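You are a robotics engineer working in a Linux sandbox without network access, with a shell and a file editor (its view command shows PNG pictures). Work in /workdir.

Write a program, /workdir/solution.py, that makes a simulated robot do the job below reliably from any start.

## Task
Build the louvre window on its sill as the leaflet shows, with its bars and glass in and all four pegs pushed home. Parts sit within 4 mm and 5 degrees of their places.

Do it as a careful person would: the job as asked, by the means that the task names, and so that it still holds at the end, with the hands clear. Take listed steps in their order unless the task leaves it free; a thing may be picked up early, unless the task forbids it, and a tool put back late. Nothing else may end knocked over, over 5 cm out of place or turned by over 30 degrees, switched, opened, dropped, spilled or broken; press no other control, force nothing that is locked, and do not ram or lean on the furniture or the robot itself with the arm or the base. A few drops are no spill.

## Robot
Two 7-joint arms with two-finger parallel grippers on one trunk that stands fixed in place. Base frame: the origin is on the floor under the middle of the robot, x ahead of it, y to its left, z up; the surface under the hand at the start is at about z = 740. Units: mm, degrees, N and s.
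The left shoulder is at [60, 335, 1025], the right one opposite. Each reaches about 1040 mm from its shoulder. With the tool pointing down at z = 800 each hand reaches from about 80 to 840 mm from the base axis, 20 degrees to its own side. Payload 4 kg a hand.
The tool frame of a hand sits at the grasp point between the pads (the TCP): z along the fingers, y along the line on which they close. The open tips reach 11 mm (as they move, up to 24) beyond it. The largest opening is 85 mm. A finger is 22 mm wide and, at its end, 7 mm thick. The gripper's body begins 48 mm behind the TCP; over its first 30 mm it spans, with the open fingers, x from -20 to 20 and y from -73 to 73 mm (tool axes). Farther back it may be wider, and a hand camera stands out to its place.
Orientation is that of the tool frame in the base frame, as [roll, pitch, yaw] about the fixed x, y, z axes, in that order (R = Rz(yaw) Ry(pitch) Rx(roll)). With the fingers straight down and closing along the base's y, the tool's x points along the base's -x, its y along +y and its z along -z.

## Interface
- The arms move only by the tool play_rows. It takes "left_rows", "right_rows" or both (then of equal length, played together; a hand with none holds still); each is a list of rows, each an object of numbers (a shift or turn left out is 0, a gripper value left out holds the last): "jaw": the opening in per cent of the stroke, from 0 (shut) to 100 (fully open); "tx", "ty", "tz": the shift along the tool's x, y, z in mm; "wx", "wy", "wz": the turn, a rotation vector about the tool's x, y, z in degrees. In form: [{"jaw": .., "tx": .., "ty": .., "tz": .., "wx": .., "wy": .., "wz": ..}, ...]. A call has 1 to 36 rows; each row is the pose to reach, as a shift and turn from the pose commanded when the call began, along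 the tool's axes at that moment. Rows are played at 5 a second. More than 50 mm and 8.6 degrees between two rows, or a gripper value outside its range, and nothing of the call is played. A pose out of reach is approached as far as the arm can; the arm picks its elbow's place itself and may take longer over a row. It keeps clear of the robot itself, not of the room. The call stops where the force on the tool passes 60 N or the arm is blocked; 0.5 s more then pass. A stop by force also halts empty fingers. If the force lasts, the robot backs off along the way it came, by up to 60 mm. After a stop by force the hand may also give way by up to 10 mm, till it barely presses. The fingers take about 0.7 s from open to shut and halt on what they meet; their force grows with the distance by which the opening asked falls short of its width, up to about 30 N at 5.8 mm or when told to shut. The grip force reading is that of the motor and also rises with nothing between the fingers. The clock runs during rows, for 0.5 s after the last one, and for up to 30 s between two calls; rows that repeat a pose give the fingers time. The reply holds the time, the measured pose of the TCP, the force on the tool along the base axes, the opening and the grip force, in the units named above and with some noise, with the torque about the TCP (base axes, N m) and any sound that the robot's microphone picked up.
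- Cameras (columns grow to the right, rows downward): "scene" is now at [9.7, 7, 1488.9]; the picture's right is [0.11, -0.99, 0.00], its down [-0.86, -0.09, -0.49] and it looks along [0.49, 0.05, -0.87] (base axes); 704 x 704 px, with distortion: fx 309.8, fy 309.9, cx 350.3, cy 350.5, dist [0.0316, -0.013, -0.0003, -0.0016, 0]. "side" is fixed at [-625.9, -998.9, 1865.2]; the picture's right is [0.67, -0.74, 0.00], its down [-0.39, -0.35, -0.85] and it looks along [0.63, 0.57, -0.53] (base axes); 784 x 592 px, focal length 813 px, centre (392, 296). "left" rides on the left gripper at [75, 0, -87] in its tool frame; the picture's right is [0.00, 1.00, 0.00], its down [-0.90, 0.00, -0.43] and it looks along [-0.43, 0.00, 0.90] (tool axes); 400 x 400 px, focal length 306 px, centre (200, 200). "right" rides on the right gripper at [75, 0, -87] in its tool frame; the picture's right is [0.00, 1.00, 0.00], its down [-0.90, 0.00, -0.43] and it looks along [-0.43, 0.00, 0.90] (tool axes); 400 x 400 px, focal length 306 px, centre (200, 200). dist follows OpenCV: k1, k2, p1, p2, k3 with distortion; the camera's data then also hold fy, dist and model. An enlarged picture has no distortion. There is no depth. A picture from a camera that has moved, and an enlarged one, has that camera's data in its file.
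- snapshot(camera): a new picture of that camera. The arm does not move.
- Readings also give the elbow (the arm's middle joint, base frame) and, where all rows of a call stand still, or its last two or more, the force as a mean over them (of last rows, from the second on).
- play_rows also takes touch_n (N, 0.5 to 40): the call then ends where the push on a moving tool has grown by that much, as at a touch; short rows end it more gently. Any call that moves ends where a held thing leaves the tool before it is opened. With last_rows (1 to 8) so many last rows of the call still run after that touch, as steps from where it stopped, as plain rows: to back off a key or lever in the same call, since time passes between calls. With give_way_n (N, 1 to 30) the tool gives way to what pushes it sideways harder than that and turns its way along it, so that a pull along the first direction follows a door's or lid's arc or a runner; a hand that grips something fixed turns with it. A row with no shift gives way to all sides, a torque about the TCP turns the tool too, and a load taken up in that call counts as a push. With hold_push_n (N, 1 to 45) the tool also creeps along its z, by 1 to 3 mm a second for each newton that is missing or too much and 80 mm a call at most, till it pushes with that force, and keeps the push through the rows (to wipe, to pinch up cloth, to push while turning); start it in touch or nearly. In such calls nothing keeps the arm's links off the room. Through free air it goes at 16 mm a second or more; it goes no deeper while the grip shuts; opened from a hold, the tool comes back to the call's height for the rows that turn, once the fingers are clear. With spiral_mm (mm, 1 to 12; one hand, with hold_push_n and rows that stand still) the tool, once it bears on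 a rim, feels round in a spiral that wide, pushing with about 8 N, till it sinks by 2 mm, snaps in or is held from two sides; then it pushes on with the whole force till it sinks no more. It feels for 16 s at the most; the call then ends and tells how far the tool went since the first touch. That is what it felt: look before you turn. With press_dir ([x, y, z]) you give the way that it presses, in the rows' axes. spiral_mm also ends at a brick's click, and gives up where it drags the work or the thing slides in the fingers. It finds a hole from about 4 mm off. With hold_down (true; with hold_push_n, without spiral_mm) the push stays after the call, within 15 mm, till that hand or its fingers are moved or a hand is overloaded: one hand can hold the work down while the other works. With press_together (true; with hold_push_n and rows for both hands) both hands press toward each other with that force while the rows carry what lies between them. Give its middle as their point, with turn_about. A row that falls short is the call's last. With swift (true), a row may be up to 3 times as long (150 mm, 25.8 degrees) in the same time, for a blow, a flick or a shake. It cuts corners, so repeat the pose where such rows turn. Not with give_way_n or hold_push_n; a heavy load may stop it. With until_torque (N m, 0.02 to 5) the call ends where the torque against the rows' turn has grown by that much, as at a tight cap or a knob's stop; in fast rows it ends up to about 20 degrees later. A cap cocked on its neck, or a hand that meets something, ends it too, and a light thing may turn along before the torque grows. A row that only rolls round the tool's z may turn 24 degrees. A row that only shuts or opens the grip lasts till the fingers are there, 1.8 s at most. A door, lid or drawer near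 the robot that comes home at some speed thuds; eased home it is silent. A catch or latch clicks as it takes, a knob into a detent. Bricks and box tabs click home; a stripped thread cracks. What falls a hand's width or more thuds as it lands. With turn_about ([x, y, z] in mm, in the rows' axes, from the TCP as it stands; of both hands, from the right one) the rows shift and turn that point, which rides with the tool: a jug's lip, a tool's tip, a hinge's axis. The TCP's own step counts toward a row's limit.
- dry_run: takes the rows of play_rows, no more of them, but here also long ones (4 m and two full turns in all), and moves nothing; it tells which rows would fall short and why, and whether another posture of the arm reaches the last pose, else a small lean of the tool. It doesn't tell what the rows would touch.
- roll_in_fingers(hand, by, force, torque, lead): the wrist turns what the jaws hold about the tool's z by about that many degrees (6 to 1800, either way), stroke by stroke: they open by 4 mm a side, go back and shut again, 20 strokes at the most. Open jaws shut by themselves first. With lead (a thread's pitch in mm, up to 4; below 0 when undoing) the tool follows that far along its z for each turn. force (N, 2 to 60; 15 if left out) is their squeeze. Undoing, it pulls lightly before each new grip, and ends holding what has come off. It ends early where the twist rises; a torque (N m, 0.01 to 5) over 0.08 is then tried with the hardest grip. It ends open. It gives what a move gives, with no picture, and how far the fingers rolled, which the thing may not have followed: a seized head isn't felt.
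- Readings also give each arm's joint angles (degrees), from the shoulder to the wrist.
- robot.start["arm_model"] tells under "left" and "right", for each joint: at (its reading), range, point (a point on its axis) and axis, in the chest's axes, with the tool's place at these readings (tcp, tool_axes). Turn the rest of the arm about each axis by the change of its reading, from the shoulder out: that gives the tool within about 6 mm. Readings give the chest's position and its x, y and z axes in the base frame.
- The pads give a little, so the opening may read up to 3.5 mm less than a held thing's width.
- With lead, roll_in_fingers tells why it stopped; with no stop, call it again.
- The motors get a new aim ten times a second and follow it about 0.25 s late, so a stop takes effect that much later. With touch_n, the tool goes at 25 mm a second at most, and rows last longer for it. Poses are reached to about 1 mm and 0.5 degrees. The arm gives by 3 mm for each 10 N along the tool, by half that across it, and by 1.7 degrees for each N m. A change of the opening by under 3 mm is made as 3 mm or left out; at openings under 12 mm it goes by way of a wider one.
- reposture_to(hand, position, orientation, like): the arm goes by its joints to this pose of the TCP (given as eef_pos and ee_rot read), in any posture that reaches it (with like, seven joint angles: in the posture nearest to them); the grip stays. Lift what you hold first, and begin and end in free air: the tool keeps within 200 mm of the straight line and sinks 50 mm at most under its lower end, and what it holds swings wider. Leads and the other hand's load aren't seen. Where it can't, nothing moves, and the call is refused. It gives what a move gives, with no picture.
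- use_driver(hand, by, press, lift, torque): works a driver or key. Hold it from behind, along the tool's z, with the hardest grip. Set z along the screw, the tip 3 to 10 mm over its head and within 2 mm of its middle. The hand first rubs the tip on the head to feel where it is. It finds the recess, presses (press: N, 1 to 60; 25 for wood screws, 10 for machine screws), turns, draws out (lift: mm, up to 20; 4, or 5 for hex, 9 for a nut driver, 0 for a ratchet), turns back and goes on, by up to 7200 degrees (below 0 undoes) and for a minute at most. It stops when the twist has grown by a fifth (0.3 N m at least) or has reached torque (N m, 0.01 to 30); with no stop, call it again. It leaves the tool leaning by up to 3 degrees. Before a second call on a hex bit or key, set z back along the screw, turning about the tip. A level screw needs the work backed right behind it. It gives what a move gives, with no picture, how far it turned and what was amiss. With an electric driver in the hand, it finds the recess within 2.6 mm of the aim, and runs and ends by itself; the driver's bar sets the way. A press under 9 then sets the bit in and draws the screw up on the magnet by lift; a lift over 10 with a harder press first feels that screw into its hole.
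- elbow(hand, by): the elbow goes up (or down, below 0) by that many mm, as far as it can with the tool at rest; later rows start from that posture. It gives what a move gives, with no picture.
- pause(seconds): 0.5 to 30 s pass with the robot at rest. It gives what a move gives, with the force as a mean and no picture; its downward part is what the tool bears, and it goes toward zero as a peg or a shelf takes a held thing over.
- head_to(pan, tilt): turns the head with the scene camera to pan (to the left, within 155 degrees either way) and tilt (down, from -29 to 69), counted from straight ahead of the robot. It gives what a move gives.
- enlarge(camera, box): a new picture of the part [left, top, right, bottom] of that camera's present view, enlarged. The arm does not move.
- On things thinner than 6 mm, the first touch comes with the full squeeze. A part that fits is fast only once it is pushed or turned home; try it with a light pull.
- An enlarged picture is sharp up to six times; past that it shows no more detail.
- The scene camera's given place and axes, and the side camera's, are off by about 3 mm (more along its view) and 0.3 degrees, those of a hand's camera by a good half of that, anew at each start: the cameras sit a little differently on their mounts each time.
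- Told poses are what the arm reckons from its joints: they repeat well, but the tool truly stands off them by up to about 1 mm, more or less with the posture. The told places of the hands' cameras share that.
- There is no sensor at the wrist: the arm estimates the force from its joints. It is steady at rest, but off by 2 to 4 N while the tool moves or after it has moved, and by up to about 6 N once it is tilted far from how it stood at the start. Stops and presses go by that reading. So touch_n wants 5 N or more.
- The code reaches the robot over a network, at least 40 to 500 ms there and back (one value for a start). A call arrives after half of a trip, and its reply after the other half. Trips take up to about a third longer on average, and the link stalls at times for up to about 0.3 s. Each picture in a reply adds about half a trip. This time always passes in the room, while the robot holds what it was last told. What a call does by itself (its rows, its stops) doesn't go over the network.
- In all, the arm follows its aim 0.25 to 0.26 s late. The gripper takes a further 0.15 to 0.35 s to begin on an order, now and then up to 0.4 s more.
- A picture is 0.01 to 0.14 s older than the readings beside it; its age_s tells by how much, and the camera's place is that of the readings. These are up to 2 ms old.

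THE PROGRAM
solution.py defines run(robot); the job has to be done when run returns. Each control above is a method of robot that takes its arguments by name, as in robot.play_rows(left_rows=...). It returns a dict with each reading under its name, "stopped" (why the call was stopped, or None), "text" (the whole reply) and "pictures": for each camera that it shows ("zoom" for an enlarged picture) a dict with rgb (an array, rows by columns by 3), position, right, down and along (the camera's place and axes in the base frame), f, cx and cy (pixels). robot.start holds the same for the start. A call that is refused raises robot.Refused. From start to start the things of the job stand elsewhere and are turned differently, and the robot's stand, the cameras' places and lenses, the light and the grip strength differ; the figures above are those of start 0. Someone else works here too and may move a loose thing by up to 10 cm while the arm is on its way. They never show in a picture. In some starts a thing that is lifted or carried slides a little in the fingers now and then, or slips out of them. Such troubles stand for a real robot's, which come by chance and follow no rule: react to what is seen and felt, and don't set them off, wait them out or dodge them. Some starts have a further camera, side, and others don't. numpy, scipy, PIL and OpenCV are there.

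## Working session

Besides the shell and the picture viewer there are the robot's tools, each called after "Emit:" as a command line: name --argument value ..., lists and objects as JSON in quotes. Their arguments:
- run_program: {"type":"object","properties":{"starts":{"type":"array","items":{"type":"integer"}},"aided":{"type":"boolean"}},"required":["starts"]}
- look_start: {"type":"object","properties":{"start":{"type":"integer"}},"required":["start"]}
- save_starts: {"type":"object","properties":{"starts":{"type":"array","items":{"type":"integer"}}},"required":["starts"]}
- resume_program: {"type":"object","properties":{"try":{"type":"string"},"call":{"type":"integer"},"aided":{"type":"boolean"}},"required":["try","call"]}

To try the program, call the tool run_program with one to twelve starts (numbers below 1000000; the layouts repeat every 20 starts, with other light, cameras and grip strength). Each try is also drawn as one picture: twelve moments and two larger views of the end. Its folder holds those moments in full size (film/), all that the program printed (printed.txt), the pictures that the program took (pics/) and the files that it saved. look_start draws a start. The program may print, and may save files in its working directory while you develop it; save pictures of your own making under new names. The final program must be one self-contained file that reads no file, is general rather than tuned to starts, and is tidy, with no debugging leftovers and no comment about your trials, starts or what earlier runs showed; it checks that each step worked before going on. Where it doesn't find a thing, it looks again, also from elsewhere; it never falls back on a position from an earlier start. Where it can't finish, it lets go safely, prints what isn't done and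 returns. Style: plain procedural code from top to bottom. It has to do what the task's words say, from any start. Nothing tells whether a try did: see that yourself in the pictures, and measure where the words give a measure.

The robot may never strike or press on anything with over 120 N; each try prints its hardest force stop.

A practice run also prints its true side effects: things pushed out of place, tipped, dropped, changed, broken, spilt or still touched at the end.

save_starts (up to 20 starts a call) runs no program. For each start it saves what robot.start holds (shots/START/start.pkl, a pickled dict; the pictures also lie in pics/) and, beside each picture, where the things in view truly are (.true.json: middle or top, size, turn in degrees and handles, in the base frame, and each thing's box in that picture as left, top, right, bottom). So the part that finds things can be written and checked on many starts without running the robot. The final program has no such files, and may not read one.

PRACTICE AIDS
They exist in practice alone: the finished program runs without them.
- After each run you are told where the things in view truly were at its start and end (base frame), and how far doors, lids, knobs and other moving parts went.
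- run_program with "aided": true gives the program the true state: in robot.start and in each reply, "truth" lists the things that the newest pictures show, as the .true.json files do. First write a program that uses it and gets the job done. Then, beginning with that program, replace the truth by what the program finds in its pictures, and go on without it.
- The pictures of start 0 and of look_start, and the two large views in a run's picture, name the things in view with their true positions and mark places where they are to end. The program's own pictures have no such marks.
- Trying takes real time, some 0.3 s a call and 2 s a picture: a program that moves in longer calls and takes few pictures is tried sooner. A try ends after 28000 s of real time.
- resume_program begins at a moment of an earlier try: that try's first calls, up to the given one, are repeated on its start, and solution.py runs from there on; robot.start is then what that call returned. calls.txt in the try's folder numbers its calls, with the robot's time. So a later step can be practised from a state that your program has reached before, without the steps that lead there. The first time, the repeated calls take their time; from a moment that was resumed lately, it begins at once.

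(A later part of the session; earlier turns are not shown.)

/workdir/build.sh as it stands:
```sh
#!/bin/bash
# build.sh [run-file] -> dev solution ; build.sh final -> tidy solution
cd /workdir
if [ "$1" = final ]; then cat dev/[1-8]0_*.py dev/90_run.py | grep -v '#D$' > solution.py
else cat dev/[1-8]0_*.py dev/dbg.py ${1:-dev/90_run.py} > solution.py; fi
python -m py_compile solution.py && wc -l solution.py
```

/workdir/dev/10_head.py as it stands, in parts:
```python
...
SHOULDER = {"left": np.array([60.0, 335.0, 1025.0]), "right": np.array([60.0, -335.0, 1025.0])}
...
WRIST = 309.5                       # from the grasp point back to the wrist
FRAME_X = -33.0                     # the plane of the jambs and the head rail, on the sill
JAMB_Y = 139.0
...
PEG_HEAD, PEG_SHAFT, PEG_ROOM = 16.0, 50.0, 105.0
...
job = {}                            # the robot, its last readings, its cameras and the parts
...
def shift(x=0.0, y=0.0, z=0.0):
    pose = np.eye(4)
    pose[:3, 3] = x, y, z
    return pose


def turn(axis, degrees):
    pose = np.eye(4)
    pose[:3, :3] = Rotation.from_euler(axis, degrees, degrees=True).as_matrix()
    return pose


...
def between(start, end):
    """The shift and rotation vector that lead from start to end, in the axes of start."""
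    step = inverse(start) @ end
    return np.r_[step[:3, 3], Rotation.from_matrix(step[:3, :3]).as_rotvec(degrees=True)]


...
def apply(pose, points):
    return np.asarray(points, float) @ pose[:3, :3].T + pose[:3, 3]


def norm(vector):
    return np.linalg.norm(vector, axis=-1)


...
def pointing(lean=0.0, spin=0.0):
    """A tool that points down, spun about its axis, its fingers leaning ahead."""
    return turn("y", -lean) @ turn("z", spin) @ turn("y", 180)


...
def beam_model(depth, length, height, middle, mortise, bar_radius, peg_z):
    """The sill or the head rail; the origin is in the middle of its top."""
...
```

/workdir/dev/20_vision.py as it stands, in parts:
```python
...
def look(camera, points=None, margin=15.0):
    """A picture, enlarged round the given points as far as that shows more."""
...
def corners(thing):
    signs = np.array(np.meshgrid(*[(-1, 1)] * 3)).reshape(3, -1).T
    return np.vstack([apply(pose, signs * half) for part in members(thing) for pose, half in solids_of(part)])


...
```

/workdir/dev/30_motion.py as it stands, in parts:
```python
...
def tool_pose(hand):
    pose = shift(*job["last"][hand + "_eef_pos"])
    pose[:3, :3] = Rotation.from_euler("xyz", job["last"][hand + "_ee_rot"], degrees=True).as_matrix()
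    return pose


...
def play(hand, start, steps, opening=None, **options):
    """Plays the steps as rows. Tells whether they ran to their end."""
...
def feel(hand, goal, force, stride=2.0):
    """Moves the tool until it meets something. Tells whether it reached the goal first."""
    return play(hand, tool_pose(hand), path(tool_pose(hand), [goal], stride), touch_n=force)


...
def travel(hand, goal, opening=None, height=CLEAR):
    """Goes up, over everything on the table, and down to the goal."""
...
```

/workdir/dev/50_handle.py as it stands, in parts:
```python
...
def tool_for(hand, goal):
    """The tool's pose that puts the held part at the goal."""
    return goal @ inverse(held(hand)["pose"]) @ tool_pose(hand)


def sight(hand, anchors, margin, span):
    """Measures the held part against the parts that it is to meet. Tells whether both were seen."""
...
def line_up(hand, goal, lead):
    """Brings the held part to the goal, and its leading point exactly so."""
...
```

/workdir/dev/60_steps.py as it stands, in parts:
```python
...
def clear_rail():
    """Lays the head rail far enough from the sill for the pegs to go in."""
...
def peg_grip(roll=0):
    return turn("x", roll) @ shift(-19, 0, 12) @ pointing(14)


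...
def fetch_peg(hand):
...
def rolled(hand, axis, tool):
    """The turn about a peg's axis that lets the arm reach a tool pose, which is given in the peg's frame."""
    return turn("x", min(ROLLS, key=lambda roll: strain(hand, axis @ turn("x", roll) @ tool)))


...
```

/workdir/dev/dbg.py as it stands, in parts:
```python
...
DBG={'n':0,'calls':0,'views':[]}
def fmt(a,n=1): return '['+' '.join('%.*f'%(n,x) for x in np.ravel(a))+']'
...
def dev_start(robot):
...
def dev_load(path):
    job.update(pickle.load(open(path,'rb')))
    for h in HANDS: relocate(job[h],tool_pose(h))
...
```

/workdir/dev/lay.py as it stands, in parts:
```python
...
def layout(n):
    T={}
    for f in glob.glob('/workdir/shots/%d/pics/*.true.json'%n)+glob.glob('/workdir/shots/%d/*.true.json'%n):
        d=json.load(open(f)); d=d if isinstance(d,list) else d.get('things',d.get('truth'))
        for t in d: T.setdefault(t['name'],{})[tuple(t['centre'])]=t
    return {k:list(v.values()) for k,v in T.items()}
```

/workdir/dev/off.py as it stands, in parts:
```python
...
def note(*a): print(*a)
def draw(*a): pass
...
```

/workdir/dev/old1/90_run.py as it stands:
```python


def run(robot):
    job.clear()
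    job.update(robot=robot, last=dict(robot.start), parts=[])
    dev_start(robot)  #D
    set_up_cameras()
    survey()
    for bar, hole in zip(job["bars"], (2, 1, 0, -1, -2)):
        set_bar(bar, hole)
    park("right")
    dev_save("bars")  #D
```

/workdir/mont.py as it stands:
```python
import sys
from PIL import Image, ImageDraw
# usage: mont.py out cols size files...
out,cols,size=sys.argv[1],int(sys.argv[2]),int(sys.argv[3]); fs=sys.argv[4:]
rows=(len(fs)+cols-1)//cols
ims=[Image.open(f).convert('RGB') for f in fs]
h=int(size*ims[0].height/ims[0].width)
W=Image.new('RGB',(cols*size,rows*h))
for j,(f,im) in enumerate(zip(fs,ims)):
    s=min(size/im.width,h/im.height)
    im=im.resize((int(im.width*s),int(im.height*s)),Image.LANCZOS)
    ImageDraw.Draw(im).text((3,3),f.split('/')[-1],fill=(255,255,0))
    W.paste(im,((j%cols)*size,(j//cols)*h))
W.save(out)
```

```bash
cd /workdir/runs/017_start22 && sed -n '/#####/,/time_s/p' log.txt | cut -c1-200; python ../../mont.py /tmp/m.png 4 480 $(ls ov*.jpg | tail -7)
```

```text
22 #####
24 sight [23, 24] [0.3 -0.4 0.0 0.1 0.7 0.3] held [1.00 0.00] anchors [0.95 1.00] True ['[-0.4 -1.4 -1.1]', '[-0.0 -0.0 -0.0]']
25 lined [0.15 0.07 0.35] [0.15 -0.03 0.26] [36.6, 62.0, -49.6, 80.7, 67.3, 61.7, 81.5]
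25 f0 [-1.1 -1.6 -0.3]
28 step [-50.59 0.15 0.62 0.15 -0.03 0.26] [-1.8 -1.5 -0.3]
30 step [-48.58 0.27 -0.48 0.15 -0.03 0.26] [-1.1 -1.4 -0.4]
32 step [-47.56 -0.72 0.42 0.15 -0.03 0.26] [-0.8 -1.2 -0.7]
34 step [-45.89 -0.07 0.82 0.15 -0.03 0.26] [-0.9 -1.4 -0.6]
37 step [-44.37 0.10 -0.08 0.15 -0.03 0.26] [-0.8 -1.0 -0.5]
39 step [-42.84 -0.74 0.12 0.15 -0.03 0.26] [-1.4 0.0 0.2]
41 step [-41.61 -0.12 0.18 0.15 0.07 0.36] [-3.0 0.2 -0.3]
43 step [-41.65 -0.15 0.32 0.15 0.27 0.25] [-5.3 -0.9 -0.5]
45    > play_rows ('r', '[419.9 168.8 777.4]', '[-8.4 -2.2 1.0]', 14.4) 
46 step [-40.78 0.08 0.38 0.05 0.07 0.33] [-8.2 -2.1 1.0]
47    > play_rows ('r', '[423.8 170.3 778.0]', '[-9.1 -1.4 1.3]', 14.4) 
48 step [-36.72 1.19 1.05 0.15 -0.13 0.16] [-9.0 -1.4 1.2]
49    > play_rows ('r', '[425.0 170.2 777.5]', '[-9.3 0.1 1.6]', 14.4) 
50 step [-35.54 1.07 0.55 0.25 -0.13 0.38] [-9.2 0.1 1.5]
51    > play_rows ('r', '[425.7 170.1 777.5]', '[-9.5 1.5 1.7]', 14.4) 
52 step [-34.85 1.01 0.55 0.35 -0.13 0.61] [-9.5 1.5 1.7]
55 SHORT right [-4.7 -4.1 2.3 0.1 -0.0 0.5] [34.7, 60.1, -50.7, 76.9, 64.2, 64.4, 87.7]
60 push [-41.8 0.3 -0.1] [-0.8 -1.4 -1.6]
62 push [-38.9 -0.2 -0.0] [-0.7 -1.6 -1.9]
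64 push [-36.2 0.3 0.4] [-2.2 -1.9 -2.7]
65 SHORT right [3.0 1.1 -0.7 0.3 -0.2 -0.3] [46.0, 58.6, -40.1, 89.6, 81.2, 60.0, 60.9]
66 push [-35.9 1.1 -0.9] [-5.8 -2.2 -2.5]
67    > play_rows ('r', '[409.7 167.7 779.8]', '[-7.7 -2.3 -2.2]', 0.0) 
68 push [-32.0 0.2 -0.6] [-7.9 -2.4 -2.2]
69 SHORT right [-3.1 -0.4 1.5 0.2 -0.5 0.4] [45.2, 58.6, -39.7, 88.9, 81.5, 59.5, 61.3]
70 push [-23.6 -0.0 0.9] [-0.5 -0.5 -0.7]
72 push [-22.5 -1.0 0.0] [-1.2 -1.0 -0.8]
74 push [-20.9 -0.5 0.1] [-0.8 -0.6 -1.1]
77 push [-18.3 -0.1 0.3] [-0.8 -1.1 -1.2]
79 push [-14.9 0.2 0.2] [-1.5 -1.5 0.2]
81 push [-14.0 1.3 0.8] [-4.0 -2.2 2.2]
83 push [-9.3 0.7 0.9] [-3.1 -1.3 2.5]
85 push [-3.2 -0.7 0.7] [-1.4 -1.0 3.4]
87 push [-3.3 -0.2 0.5] [-1.3 -1.2 3.8]
88    > play_rows ('r', '[438.9 171.0 780.7]', '[-4.8 -1.6 6.0]', 0.0) 
89 push [-2.5 0.9 0.3] [-4.8 -1.6 6.0]
90    > play_rows ('r', '[442.1 172.3 781.8]', '[-7.6 -2.4 8.6]', 0.0) 
90 SHORT right [1.1 1.8 -2.4 0.1 0.2 -0.2] [43.4, 59.5, -39.7, 85.3, 80.1, 58.7, 67.0]
91 push [0.8 1.8 1.4] [-7.6 -2.4 8.5]
92 time_s: 374.2
```

View /tmp/m.png

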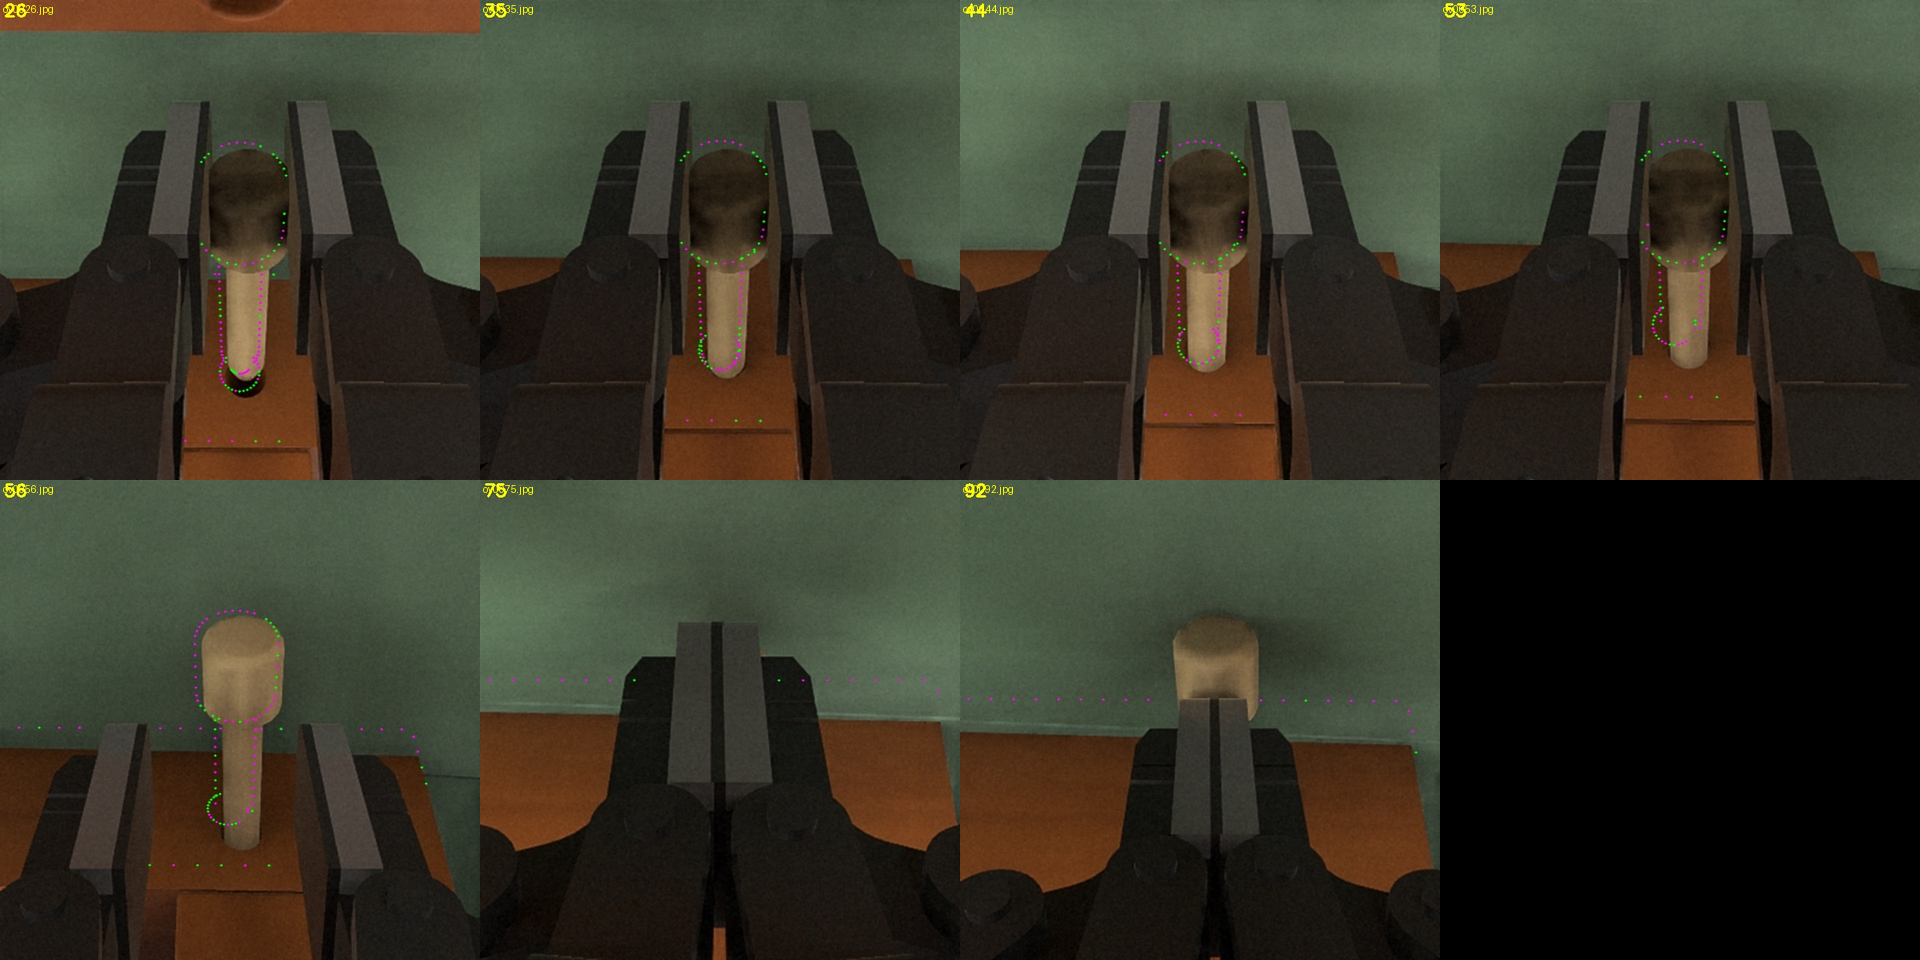

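```bash
cd /workdir && cat > dev/t10.py <<'E'
def run(robot):
    job.clear(); job.update(robot=robot,last=dict(robot.start),parts=[]); dev_start(robot)
    dev_load('/workdir/runs/014_start22/job_left_sill_peg.pkl'); sill=job['sill']
    sill['model']=beam_model(124, 370, 40, FRAME_X, (18.8, 28.8), 5.25, -15)
    clear_rail(); hand='right'
    stop=sill['pose']@shift(62+16,139,-8)@pointing(0,90)
    travel('left',stop,opening=0); note('left',job['last']['left_joint angles'])
    feel('left',sill['pose']@shift(62+7,139,-8)@pointing(0,90),5,1.); note(fmt(between(sill['pose'],tool_pose('left'))))
    peg=fetch_peg(hand)
    seat = shift(-62, JAMB_Y, -15)
    start = seat @ rolled(hand, sill["pose"] @ seat @ shift(-PEG_SHAFT - 20), peg_grip()) @ shift(-12)
    travel(hand, tool_for(hand, sill["pose"] @ start @ shift(12 - PEG_SHAFT - 20)))
    note('#####')
    goal=sill['pose']@start; home=sill['pose']@seat
    sight(hand,[sill],40,np.array([10,2,20,1,5,1]))
    line_up(hand,goal@shift(-43),(50,0,0)); t0=tool_pose(hand); note('f0',fmt(job['last']['right_force']),fmt(job['last']['left_force']))
    for k in range(1,19):
        play(hand,tool_pose(hand),[shift(*goal[:3,0]*(8+2*k))@t0]*3)
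        note('step',fmt(between(home,peg['pose']),2),fmt(job['last']['right_force']),fmt(job['last']['left_force']),fmt(between(sill['pose'],tool_pose('left'))[:3]))
        if k in(4,8,12,18): draw([look('right',corners(peg),25)],[sill])
        if job['last']['right_force'][0]<-35: break
    note(DBG['reply']['text'])
E
./build.sh dev/t10.py
```

```text
1098 solution.py
```

Emit:
resume_program --try "014_start22" --call 162

```text
start 22: the program ran to its end; ended at 333 s after 52 calls; force stops 0; side effects: vent peg3 is still touched; vent sill is still touched; picture: runs/018_start22/film.png
truly, at the start (base frame, mm): window sill middle [553.0, 41.0, 760.0], turned -85.0 degrees; left jamb middle [520.0, 292.0, 885.0], turned -79.0 degrees; right jamb middle [636.0, 327.0, 885.0], turned -79.0 degrees; burglar bar middle [484.0, -208.0, 875.0], turned -92.0 degrees; burglar bar middle [527.0, -204.0, 875.0], turned -92.0 degrees; burglar bar middle [568.0, -211.0, 875.0], turned -92.0 degrees; burglar bar middle [610.0, -207.0, 875.0], turned -92.0 degrees; burglar bar middle [651.0, -214.0, 875.0], turned -92.0 degrees; glass blade middle [625.0, 514.0, 788.0], turned 13.0 degrees; glass blade middle [633.0, 479.0, 788.0], turned 13.0 degrees; glass blade middle [641.0, 443.0, 788.0], turned 13.0 degrees; head rail middle [384.0, 75.0, 756.0], turned -99.0 degrees; frame peg middle [501.0, -340.0, 763.0], turned -66.0 degrees; frame peg middle [515.0, -369.0, 763.0], turned -66.0 degrees; frame peg middle [528.0, -398.0, 763.0], turned -66.0 degrees; frame peg middle [541.0, -427.0, 763.0], turned -66.0 degrees
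truly, at the end (base frame, mm): window sill middle [557.0, 41.0, 760.0], turned -87.0 degrees; left jamb middle [516.0, 171.0, 885.0], turned -87.0 degrees; right jamb middle [530.0, -94.0, 885.0], turned -86.0 degrees; burglar bar middle [539.0, 128.0, 877.0], turned -77.0 degrees; burglar bar middle [539.0, 80.0, 877.0], turned -78.0 degrees; burglar bar middle [541.0, 38.0, 877.0], turned -80.0 degrees; burglar bar middle [549.0, -4.0, 877.0], turned -81.0 degrees; burglar bar middle [549.0, -48.0, 877.0], turned -84.0 degrees; glass blade middle [625.0, 514.0, 788.0], turned 13.0 degrees; glass blade middle [633.0, 479.0, 788.0], turned 13.0 degrees; glass blade middle [641.0, 443.0, 788.0], turned 13.0 degrees; head rail middle [350.0, 72.0, 756.0], turned -85.0 degrees; frame peg middle [502.0, -340.0, 763.0], turned -66.0 degrees; frame peg middle [515.0, -369.0, 763.0], turned -66.0 degrees; frame peg middle [528.0, -398.0, 763.0], turned -66.0 degrees; frame peg middle [483.0, 175.0, 765.0], turned -84.0 degrees
```

```bash
cd /workdir/runs/018_start22 && sed -n '/ left /,/time_s/p' log.txt | grep -v '> play'| cut -c1-200; python ../../mont.py /tmp/m.png 4 480 $(ls ov*.jpg | tail -4)
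```

```text
16 left [9.1, 53.1, -10.0, 76.6, 10.2, 51.0, 63.3]
18 [74.9 138.3 -6.5 127.3 -127.3 0.4]
20 spot peg block [20] [532.5 -376.4 777.0][-0.00 -0.00 24.69] [0.9 0.9 -0.0 -0.0 -0.0 0.1] 0.99
22 grip peg [-0.3 -0.8 -0.4 0.1 0.1 0.4] [-63.1, 74.1, -81.0, 112.2, 84.1, 63.2, 155.9]
23 aside [0.0 0.0 0.0] roll 0
25 #####
27 sight [26, 27] [0.3 -1.0 -0.2 0.2 0.7 0.4] held [1.00 0.00] anchors [0.98 1.00] True ['[-0.3 -1.3 -1.1]', '[0.0 0.0 -0.0]']
30 lined [0.04 -0.21 0.01] [-0.20 0.28 -0.04] [37.1, 62.0, -49.1, 80.2, 66.7, 62.1, 81.4]
30 f0 [-0.4 -0.1 -1.1] [1.3 -0.3 -1.2]
31 step [-45.21 0.05 0.45 -0.20 0.28 -0.04] [-0.5 -0.7 -1.1] [1.3 -0.2 -1.3] [74.9 138.7 -6.6]
32 step [-42.82 -0.07 0.35 -0.20 0.28 -0.04] [-1.0 -0.3 -0.8] [1.3 -0.3 -1.2] [74.9 138.6 -6.6]
33 step [-41.79 0.44 0.42 -0.20 0.38 -0.04] [-3.4 -0.4 -0.7] [1.4 -0.2 -1.3] [74.8 138.7 -6.6]
34 step [-41.72 0.31 0.14 -0.20 -0.02 0.16] [-8.1 -1.6 0.9] [1.6 -0.3 -1.3] [74.8 138.6 -6.5]
36 step [-39.65 0.70 0.09 -0.11 0.78 0.09] [-10.5 -0.4 1.2] [4.1 -0.6 -2.0] [76.3 138.4 -6.1]
37 step [-36.57 0.44 -0.59 -0.10 0.38 0.09] [-12.2 -0.6 -0.1] [5.6 -1.0 -2.1] [77.0 138.5 -5.8]
38 step [-34.00 0.34 -0.52 -0.10 0.48 0.19] [-13.1 -0.9 -0.5] [6.7 -0.7 -2.1] [77.4 138.2 -5.5]
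39 step [-32.47 0.38 -0.41 -0.49 0.48 0.08] [-15.0 0.0 -1.3] [9.3 0.6 -3.2] [78.8 138.5 -5.4]
41 step [-30.91 0.52 0.12 0.09 0.68 -0.06] [-16.9 0.0 -1.1] [11.7 0.4 -4.1] [80.1 138.2 -4.9]
42 step [-28.56 0.63 -0.19 -0.30 0.08 0.23] [-17.8 0.1 -2.1] [13.1 0.4 -4.5] [81.2 138.0 -4.9]
43 step [-26.44 0.40 0.12 -0.20 0.38 0.36] [-20.4 0.5 -1.5] [14.5 0.3 -4.5] [81.9 137.7 -4.8]
44 step [-23.88 0.73 0.55 -0.01 0.28 0.11] [-21.2 1.9 -1.9] [15.2 0.2 -4.8] [82.2 137.6 -4.7]
46 step [-21.32 0.72 0.31 -0.20 0.08 -0.04] [-21.8 2.9 -1.0] [15.4 0.1 -4.9] [82.3 137.6 -4.7]
47 step [-19.11 0.48 0.58 -0.30 0.48 -0.06] [-21.8 4.1 -1.1] [15.7 0.0 -5.0] [82.6 137.5 -4.7]
48 step [-17.46 0.83 0.41 0.09 0.38 -0.06] [-22.6 3.6 -1.1] [15.8 0.0 -5.0] [82.6 137.5 -4.7]
49 step [-16.50 0.32 0.82 -0.30 0.38 0.14] [-22.8 5.8 -1.7] [16.0 -0.2 -5.1] [82.8 137.5 -4.7]
50 step [-13.06 0.41 0.45 -0.30 0.28 0.14] [-23.9 5.5 -0.2] [17.1 -0.3 -5.1] [83.2 137.1 -4.6]
51 step [-11.32 0.54 0.38 0.38 0.18 -0.08] [-23.8 5.5 0.2] [17.1 -0.3 -5.2] [83.2 137.1 -4.6]
52 time_s: 332.6
```

View /tmp/m.png

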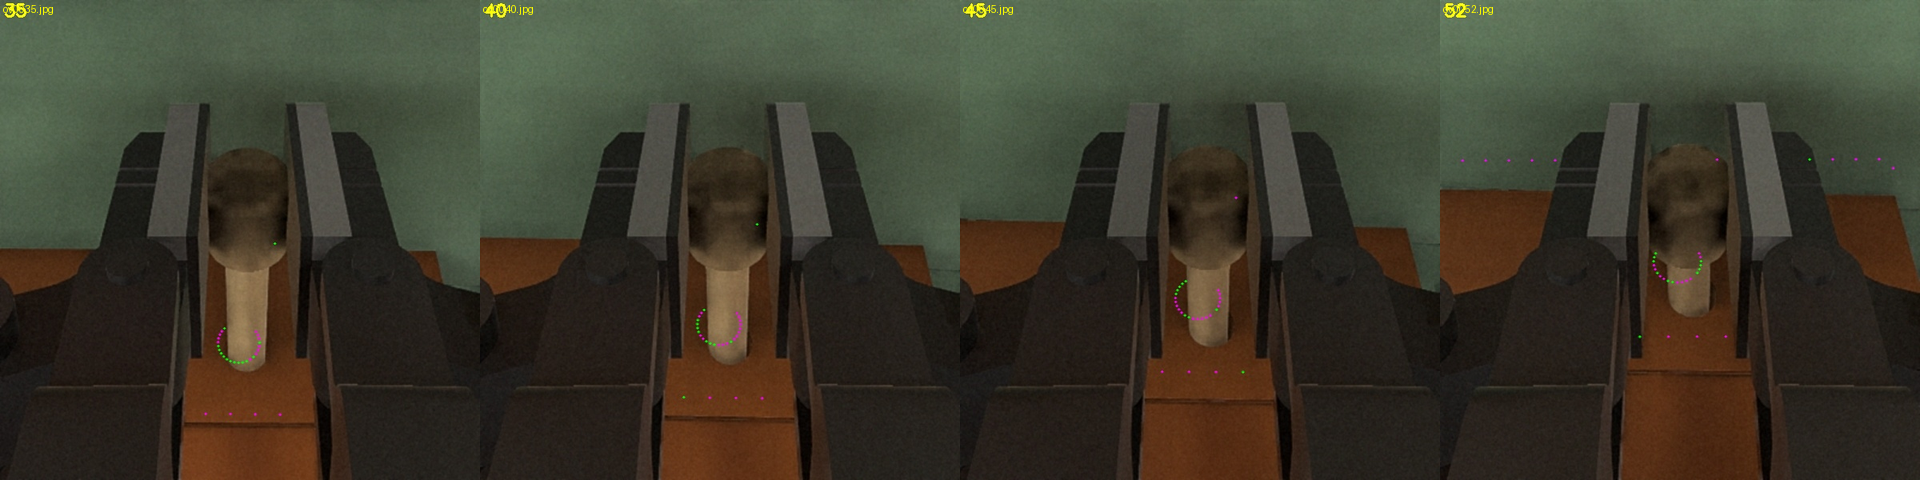

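```bash
cd /workdir && cat dev/lay.py dev/ik.py; cat > /tmp/r.py <<'E'
exec(open('/workdir/dev/off.py').read()); exec(open('/workdir/dev/lay.py').read())
for n in range(20):
    L=layout(n); print(n,L.keys() if n==0 else '')
    break
E
python /tmp/r.py
```

```text
import json,glob
def layout(n):
    T={}
    for f in glob.glob('/workdir/shots/%d/pics/*.true.json'%n)+glob.glob('/workdir/shots/%d/*.true.json'%n):
        d=json.load(open(f)); d=d if isinstance(d,list) else d.get('things',d.get('truth'))
        for t in d: T.setdefault(t['name'],{})[tuple(t['centre'])]=t
    return {k:list(v.values()) for k,v in T.items()}
import numpy as np, pickle, json, glob
from scipy.spatial.transform import Rotation as Rot
from scipy.optimize import least_squares
AM=pickle.load(open('/workdir/shots/0/start.pkl','rb'))['arm_model']
def rot(axis,deg): return Rot.from_rotvec(np.array(axis,float)/np.linalg.norm(axis)*np.radians(deg)).as_matrix()
DOWN=np.diag([-1.,1,-1])
def tool(yaw=0,tilt=0,spin=0): return rot([0,0,1],yaw)@rot([0,1,0],-tilt)@rot([0,0,1],spin)@DOWN
def fk(h,q):
    m=AM[h];R=np.eye(3);t=np.zeros(3);P=[];A=[]
    for a,p,q0,qi in zip(m['axis'],m['point'],m['at'],q):
        p=np.array(p);P.append(R@p+t);A.append(R@a);Q=rot(a,qi-q0);t=t+R@(p-Q@p);R=R@Q
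    return R@m['tcp']+t+[0,0,1024.8],R@np.array(m['tool_axes']).T,np.array(P)+[0,0,1024.8],np.array(A)
def ik(h,p,R,psi,q0):
    s=np.array([60,335 if h=='left' else -335,1025.]);w=np.array(p)-R[:,2]*309.5;d=np.linalg.norm(w-s)
    if d>732: return None,d
    a=(w-s)/d;up=np.array([0,0,1.])-a*a[2];up/=np.linalg.norm(up);out=np.cross(up,a)*(1 if h=='left' else -1)
    x=(421**2-314**2+d*d)/2/d;e=s+a*x+np.sqrt(421**2-x*x)*(np.cos(np.radians(psi))*up+np.sin(np.radians(psi))*out)
    def res(q):
        t,Q,P,_=fk(h,q);return np.r_[t-p,Rot.from_matrix(Q.T@R).as_rotvec()*300,(P[3]-e)*.1]
    return least_squares(res,q0,method='lm').x,d
def show(name,h,p,R,q7=140):
    s=''
    for psi in(0,25,50,75):
        best=None
        for q5 in(20,90,-40):
            q,d=ik(h,np.array(p,float),R,psi,[-20,30,-40,90,q5,70,q7])
            if q is None: break
            if q[1]>0 and q[5]>0 and abs(q[4])<180: best=q;break
        if best is not None: s+=' |'+' '.join('%4d'%v for v in best[[1,3,4,5,6]])
        else: s+=' | -'
    print('%-26s d=%d'%(name,d),s)
if __name__=='__main__':
    print('psi 0,25,50,75: j2 j4 j5 j6 j7')
    for y in(0,-20):
        show('bar near %d'%y,'right',[372,-200,990],tool(y,22));show('bar far %d'%y,'right',[669,-200,1040],tool(y,22))
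    for y in(0,15,30):
        show('hole left %d'%y,'right',[590,155,1030],tool(y,22));show('hole right %d'%y,'right',[515,-40,990],tool(y,22))
    for x in(360,610):
        for y in(-28,0,30): show('peg %d %d'%(x,y),'right',[x,-400,776],tool(y,30))
    for x in(400,520):
        show('sillpeg L %d'%x,'right',[x,200,778],tool(10,30));show('sillpeg R','right',[x,-100,778],tool(10,30))
        show('headpeg L %d'%x,'right',[x,200,1020],tool(10,30));show('headpeg R','right',[x,-100,1020],tool(10,30))
    for x in(384,654):
        for y in(-6,11): show('jamb %d %d'%(x,y),'left',[x,320,1000],tool(y,22))
    show('jamb L','left',[500,200,1000],tool(-18,22));show('jamb R','left',[576,-100,1045],tool(10,22));show('jamb R','left',[520,-90,1045],tool(-18,22))
    for y in(-21,22):
        show('glass %d'%y,'left',[530,520,825],tool(y));show('glass flip %d'%y,'left',[640,500,825],tool(y+180),-20);show('glass hi','left',[600,500,1150],tool(y+180),-20)
    for sp,q7 in((90,50),(-90,-110)):
        show('blade lo %d'%sp,'left',[460,60,850],tool(0,30,sp),q7);show('blade hi %d'%sp,'left',[440,60,1050],tool(0,30,sp),q7)
        show('rail pick %d'%sp,'left',[340,60,766],tool(0,0,sp),q7);show('rail put %d'%sp,'left',[570,40,1060],tool(0,0,sp),q7)
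0 dict_keys(['window sill', 'left jamb', 'right jamb', 'burglar bar', 'glass blade', 'head rail', 'frame peg'])
```

```bash
cd /workdir && cat > /tmp/r.py <<'E'
exec(open('/workdir/dev/off.py').read()); exec(open('/workdir/dev/lay.py').read())
for n in range(20):
    s=layout(n)['window sill'][0]; S=shift(*s['centre'][:2],780)@turn('z',s['yaw']+90); o='%2d %s %5.1f'%(n,fmt(s['centre'][:2],0),s['yaw']+90)
    for nm,x,z in(('sill',75,-17),('head',9,224)):
        for y in(139,-139):
            o+=' | %s%+d'%(nm,y//139)
            for a in(0,15,30,45):
                T=S@shift(x,y,z)@turn('x',-a)@pointing(0,90)@shift(z=-24)
                o+=' %d'%norm(apply(T,(0,0,-WRIST))-SHOULDER['left'])
    print(o)
E
python /tmp/r.py
```

```text
 0 [533 62]  -3.0 | sill+1 576 565 565 576 | sill-1 685 639 603 582 | head+1 595 580 566 554 | head-1 702 653 604 560
 1 [602 60]  -2.0 | sill+1 641 629 628 637 | sill-1 743 700 667 646 | head+1 652 636 622 611 | head-1 753 706 661 620
 2 [553 41]   5.0 | sill+1 579 554 542 542 | sill-1 723 668 622 591 | head+1 601 572 545 522 | head-1 740 683 625 573
 3 [591 38]   3.0 | sill+1 622 601 590 592 | sill-1 753 702 660 632 | head+1 637 612 588 568 | head-1 765 712 658 610
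 4 [567 55]   8.0 | sill+1 581 555 540 539 | sill-1 729 673 626 594 | head+1 603 573 544 519 | head-1 746 688 630 576
 5 [527 60]  -1.0 | sill+1 566 551 548 557 | sill-1 684 636 597 573 | head+1 587 568 551 537 | head-1 702 651 599 553
 6 [592 39]  -2.0 | sill+1 636 622 618 625 | sill-1 747 702 666 643 | head+1 648 630 613 599 | head-1 757 709 661 618
 7 [584 49]  -1.0 | sill+1 623 609 605 612 | sill-1 736 690 653 630 | head+1 637 618 601 587 | head-1 748 698 650 606
 8 [574 56]  10.0 | sill+1 582 553 536 533 | sill-1 736 679 630 596 | head+1 605 572 541 513 | head-1 754 694 634 579
 9 [564 63]   1.0 | sill+1 595 579 575 582 | sill-1 714 666 628 603 | head+1 613 593 574 559 | head-1 729 678 627 581
10 [595 43] -18.0 | sill+1 678 686 701 723 | sill-1 722 696 679 674 | head+1 684 687 691 696 | head-1 728 698 669 645
11 [598 46]  -5.0 | sill+1 648 639 639 650 | sill-1 744 703 671 652 | head+1 658 644 633 623 | head-1 753 708 665 626
12 [541 48]   0.0 | sill+1 579 562 556 563 | sill-1 704 654 614 588 | head+1 599 578 558 542 | head-1 720 667 615 567
13 [594 41]  -1.0 | sill+1 635 619 614 621 | sill-1 749 703 666 642 | head+1 647 628 610 595 | head-1 759 710 661 617
14 [549 54]   0.0 | sill+1 585 569 565 572 | sill-1 706 658 618 593 | head+1 604 584 565 550 | head-1 722 670 619 572
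15 [559 60]  -8.0 | sill+1 614 610 616 631 | sill-1 700 661 632 617 | head+1 628 619 612 607 | head-1 712 670 628 592
16 [561 52]  10.0 | sill+1 571 541 523 519 | sill-1 727 669 620 585 | head+1 595 561 529 501 | head-1 746 686 625 569
17 [602 67]   3.0 | sill+1 626 609 602 607 | sill-1 746 698 659 634 | head+1 640 619 599 583 | head-1 757 706 656 611
18 [545 67]  -1.0 | sill+1 581 568 567 576 | sill-1 694 647 610 588 | head+1 600 583 567 555 | head-1 710 660 611 566
19 [577 61]  -7.0 | sill+1 629 624 629 643 | sill-1 715 677 647 632 | head+1 641 632 624 618 | head-1 726 683 642 606
```

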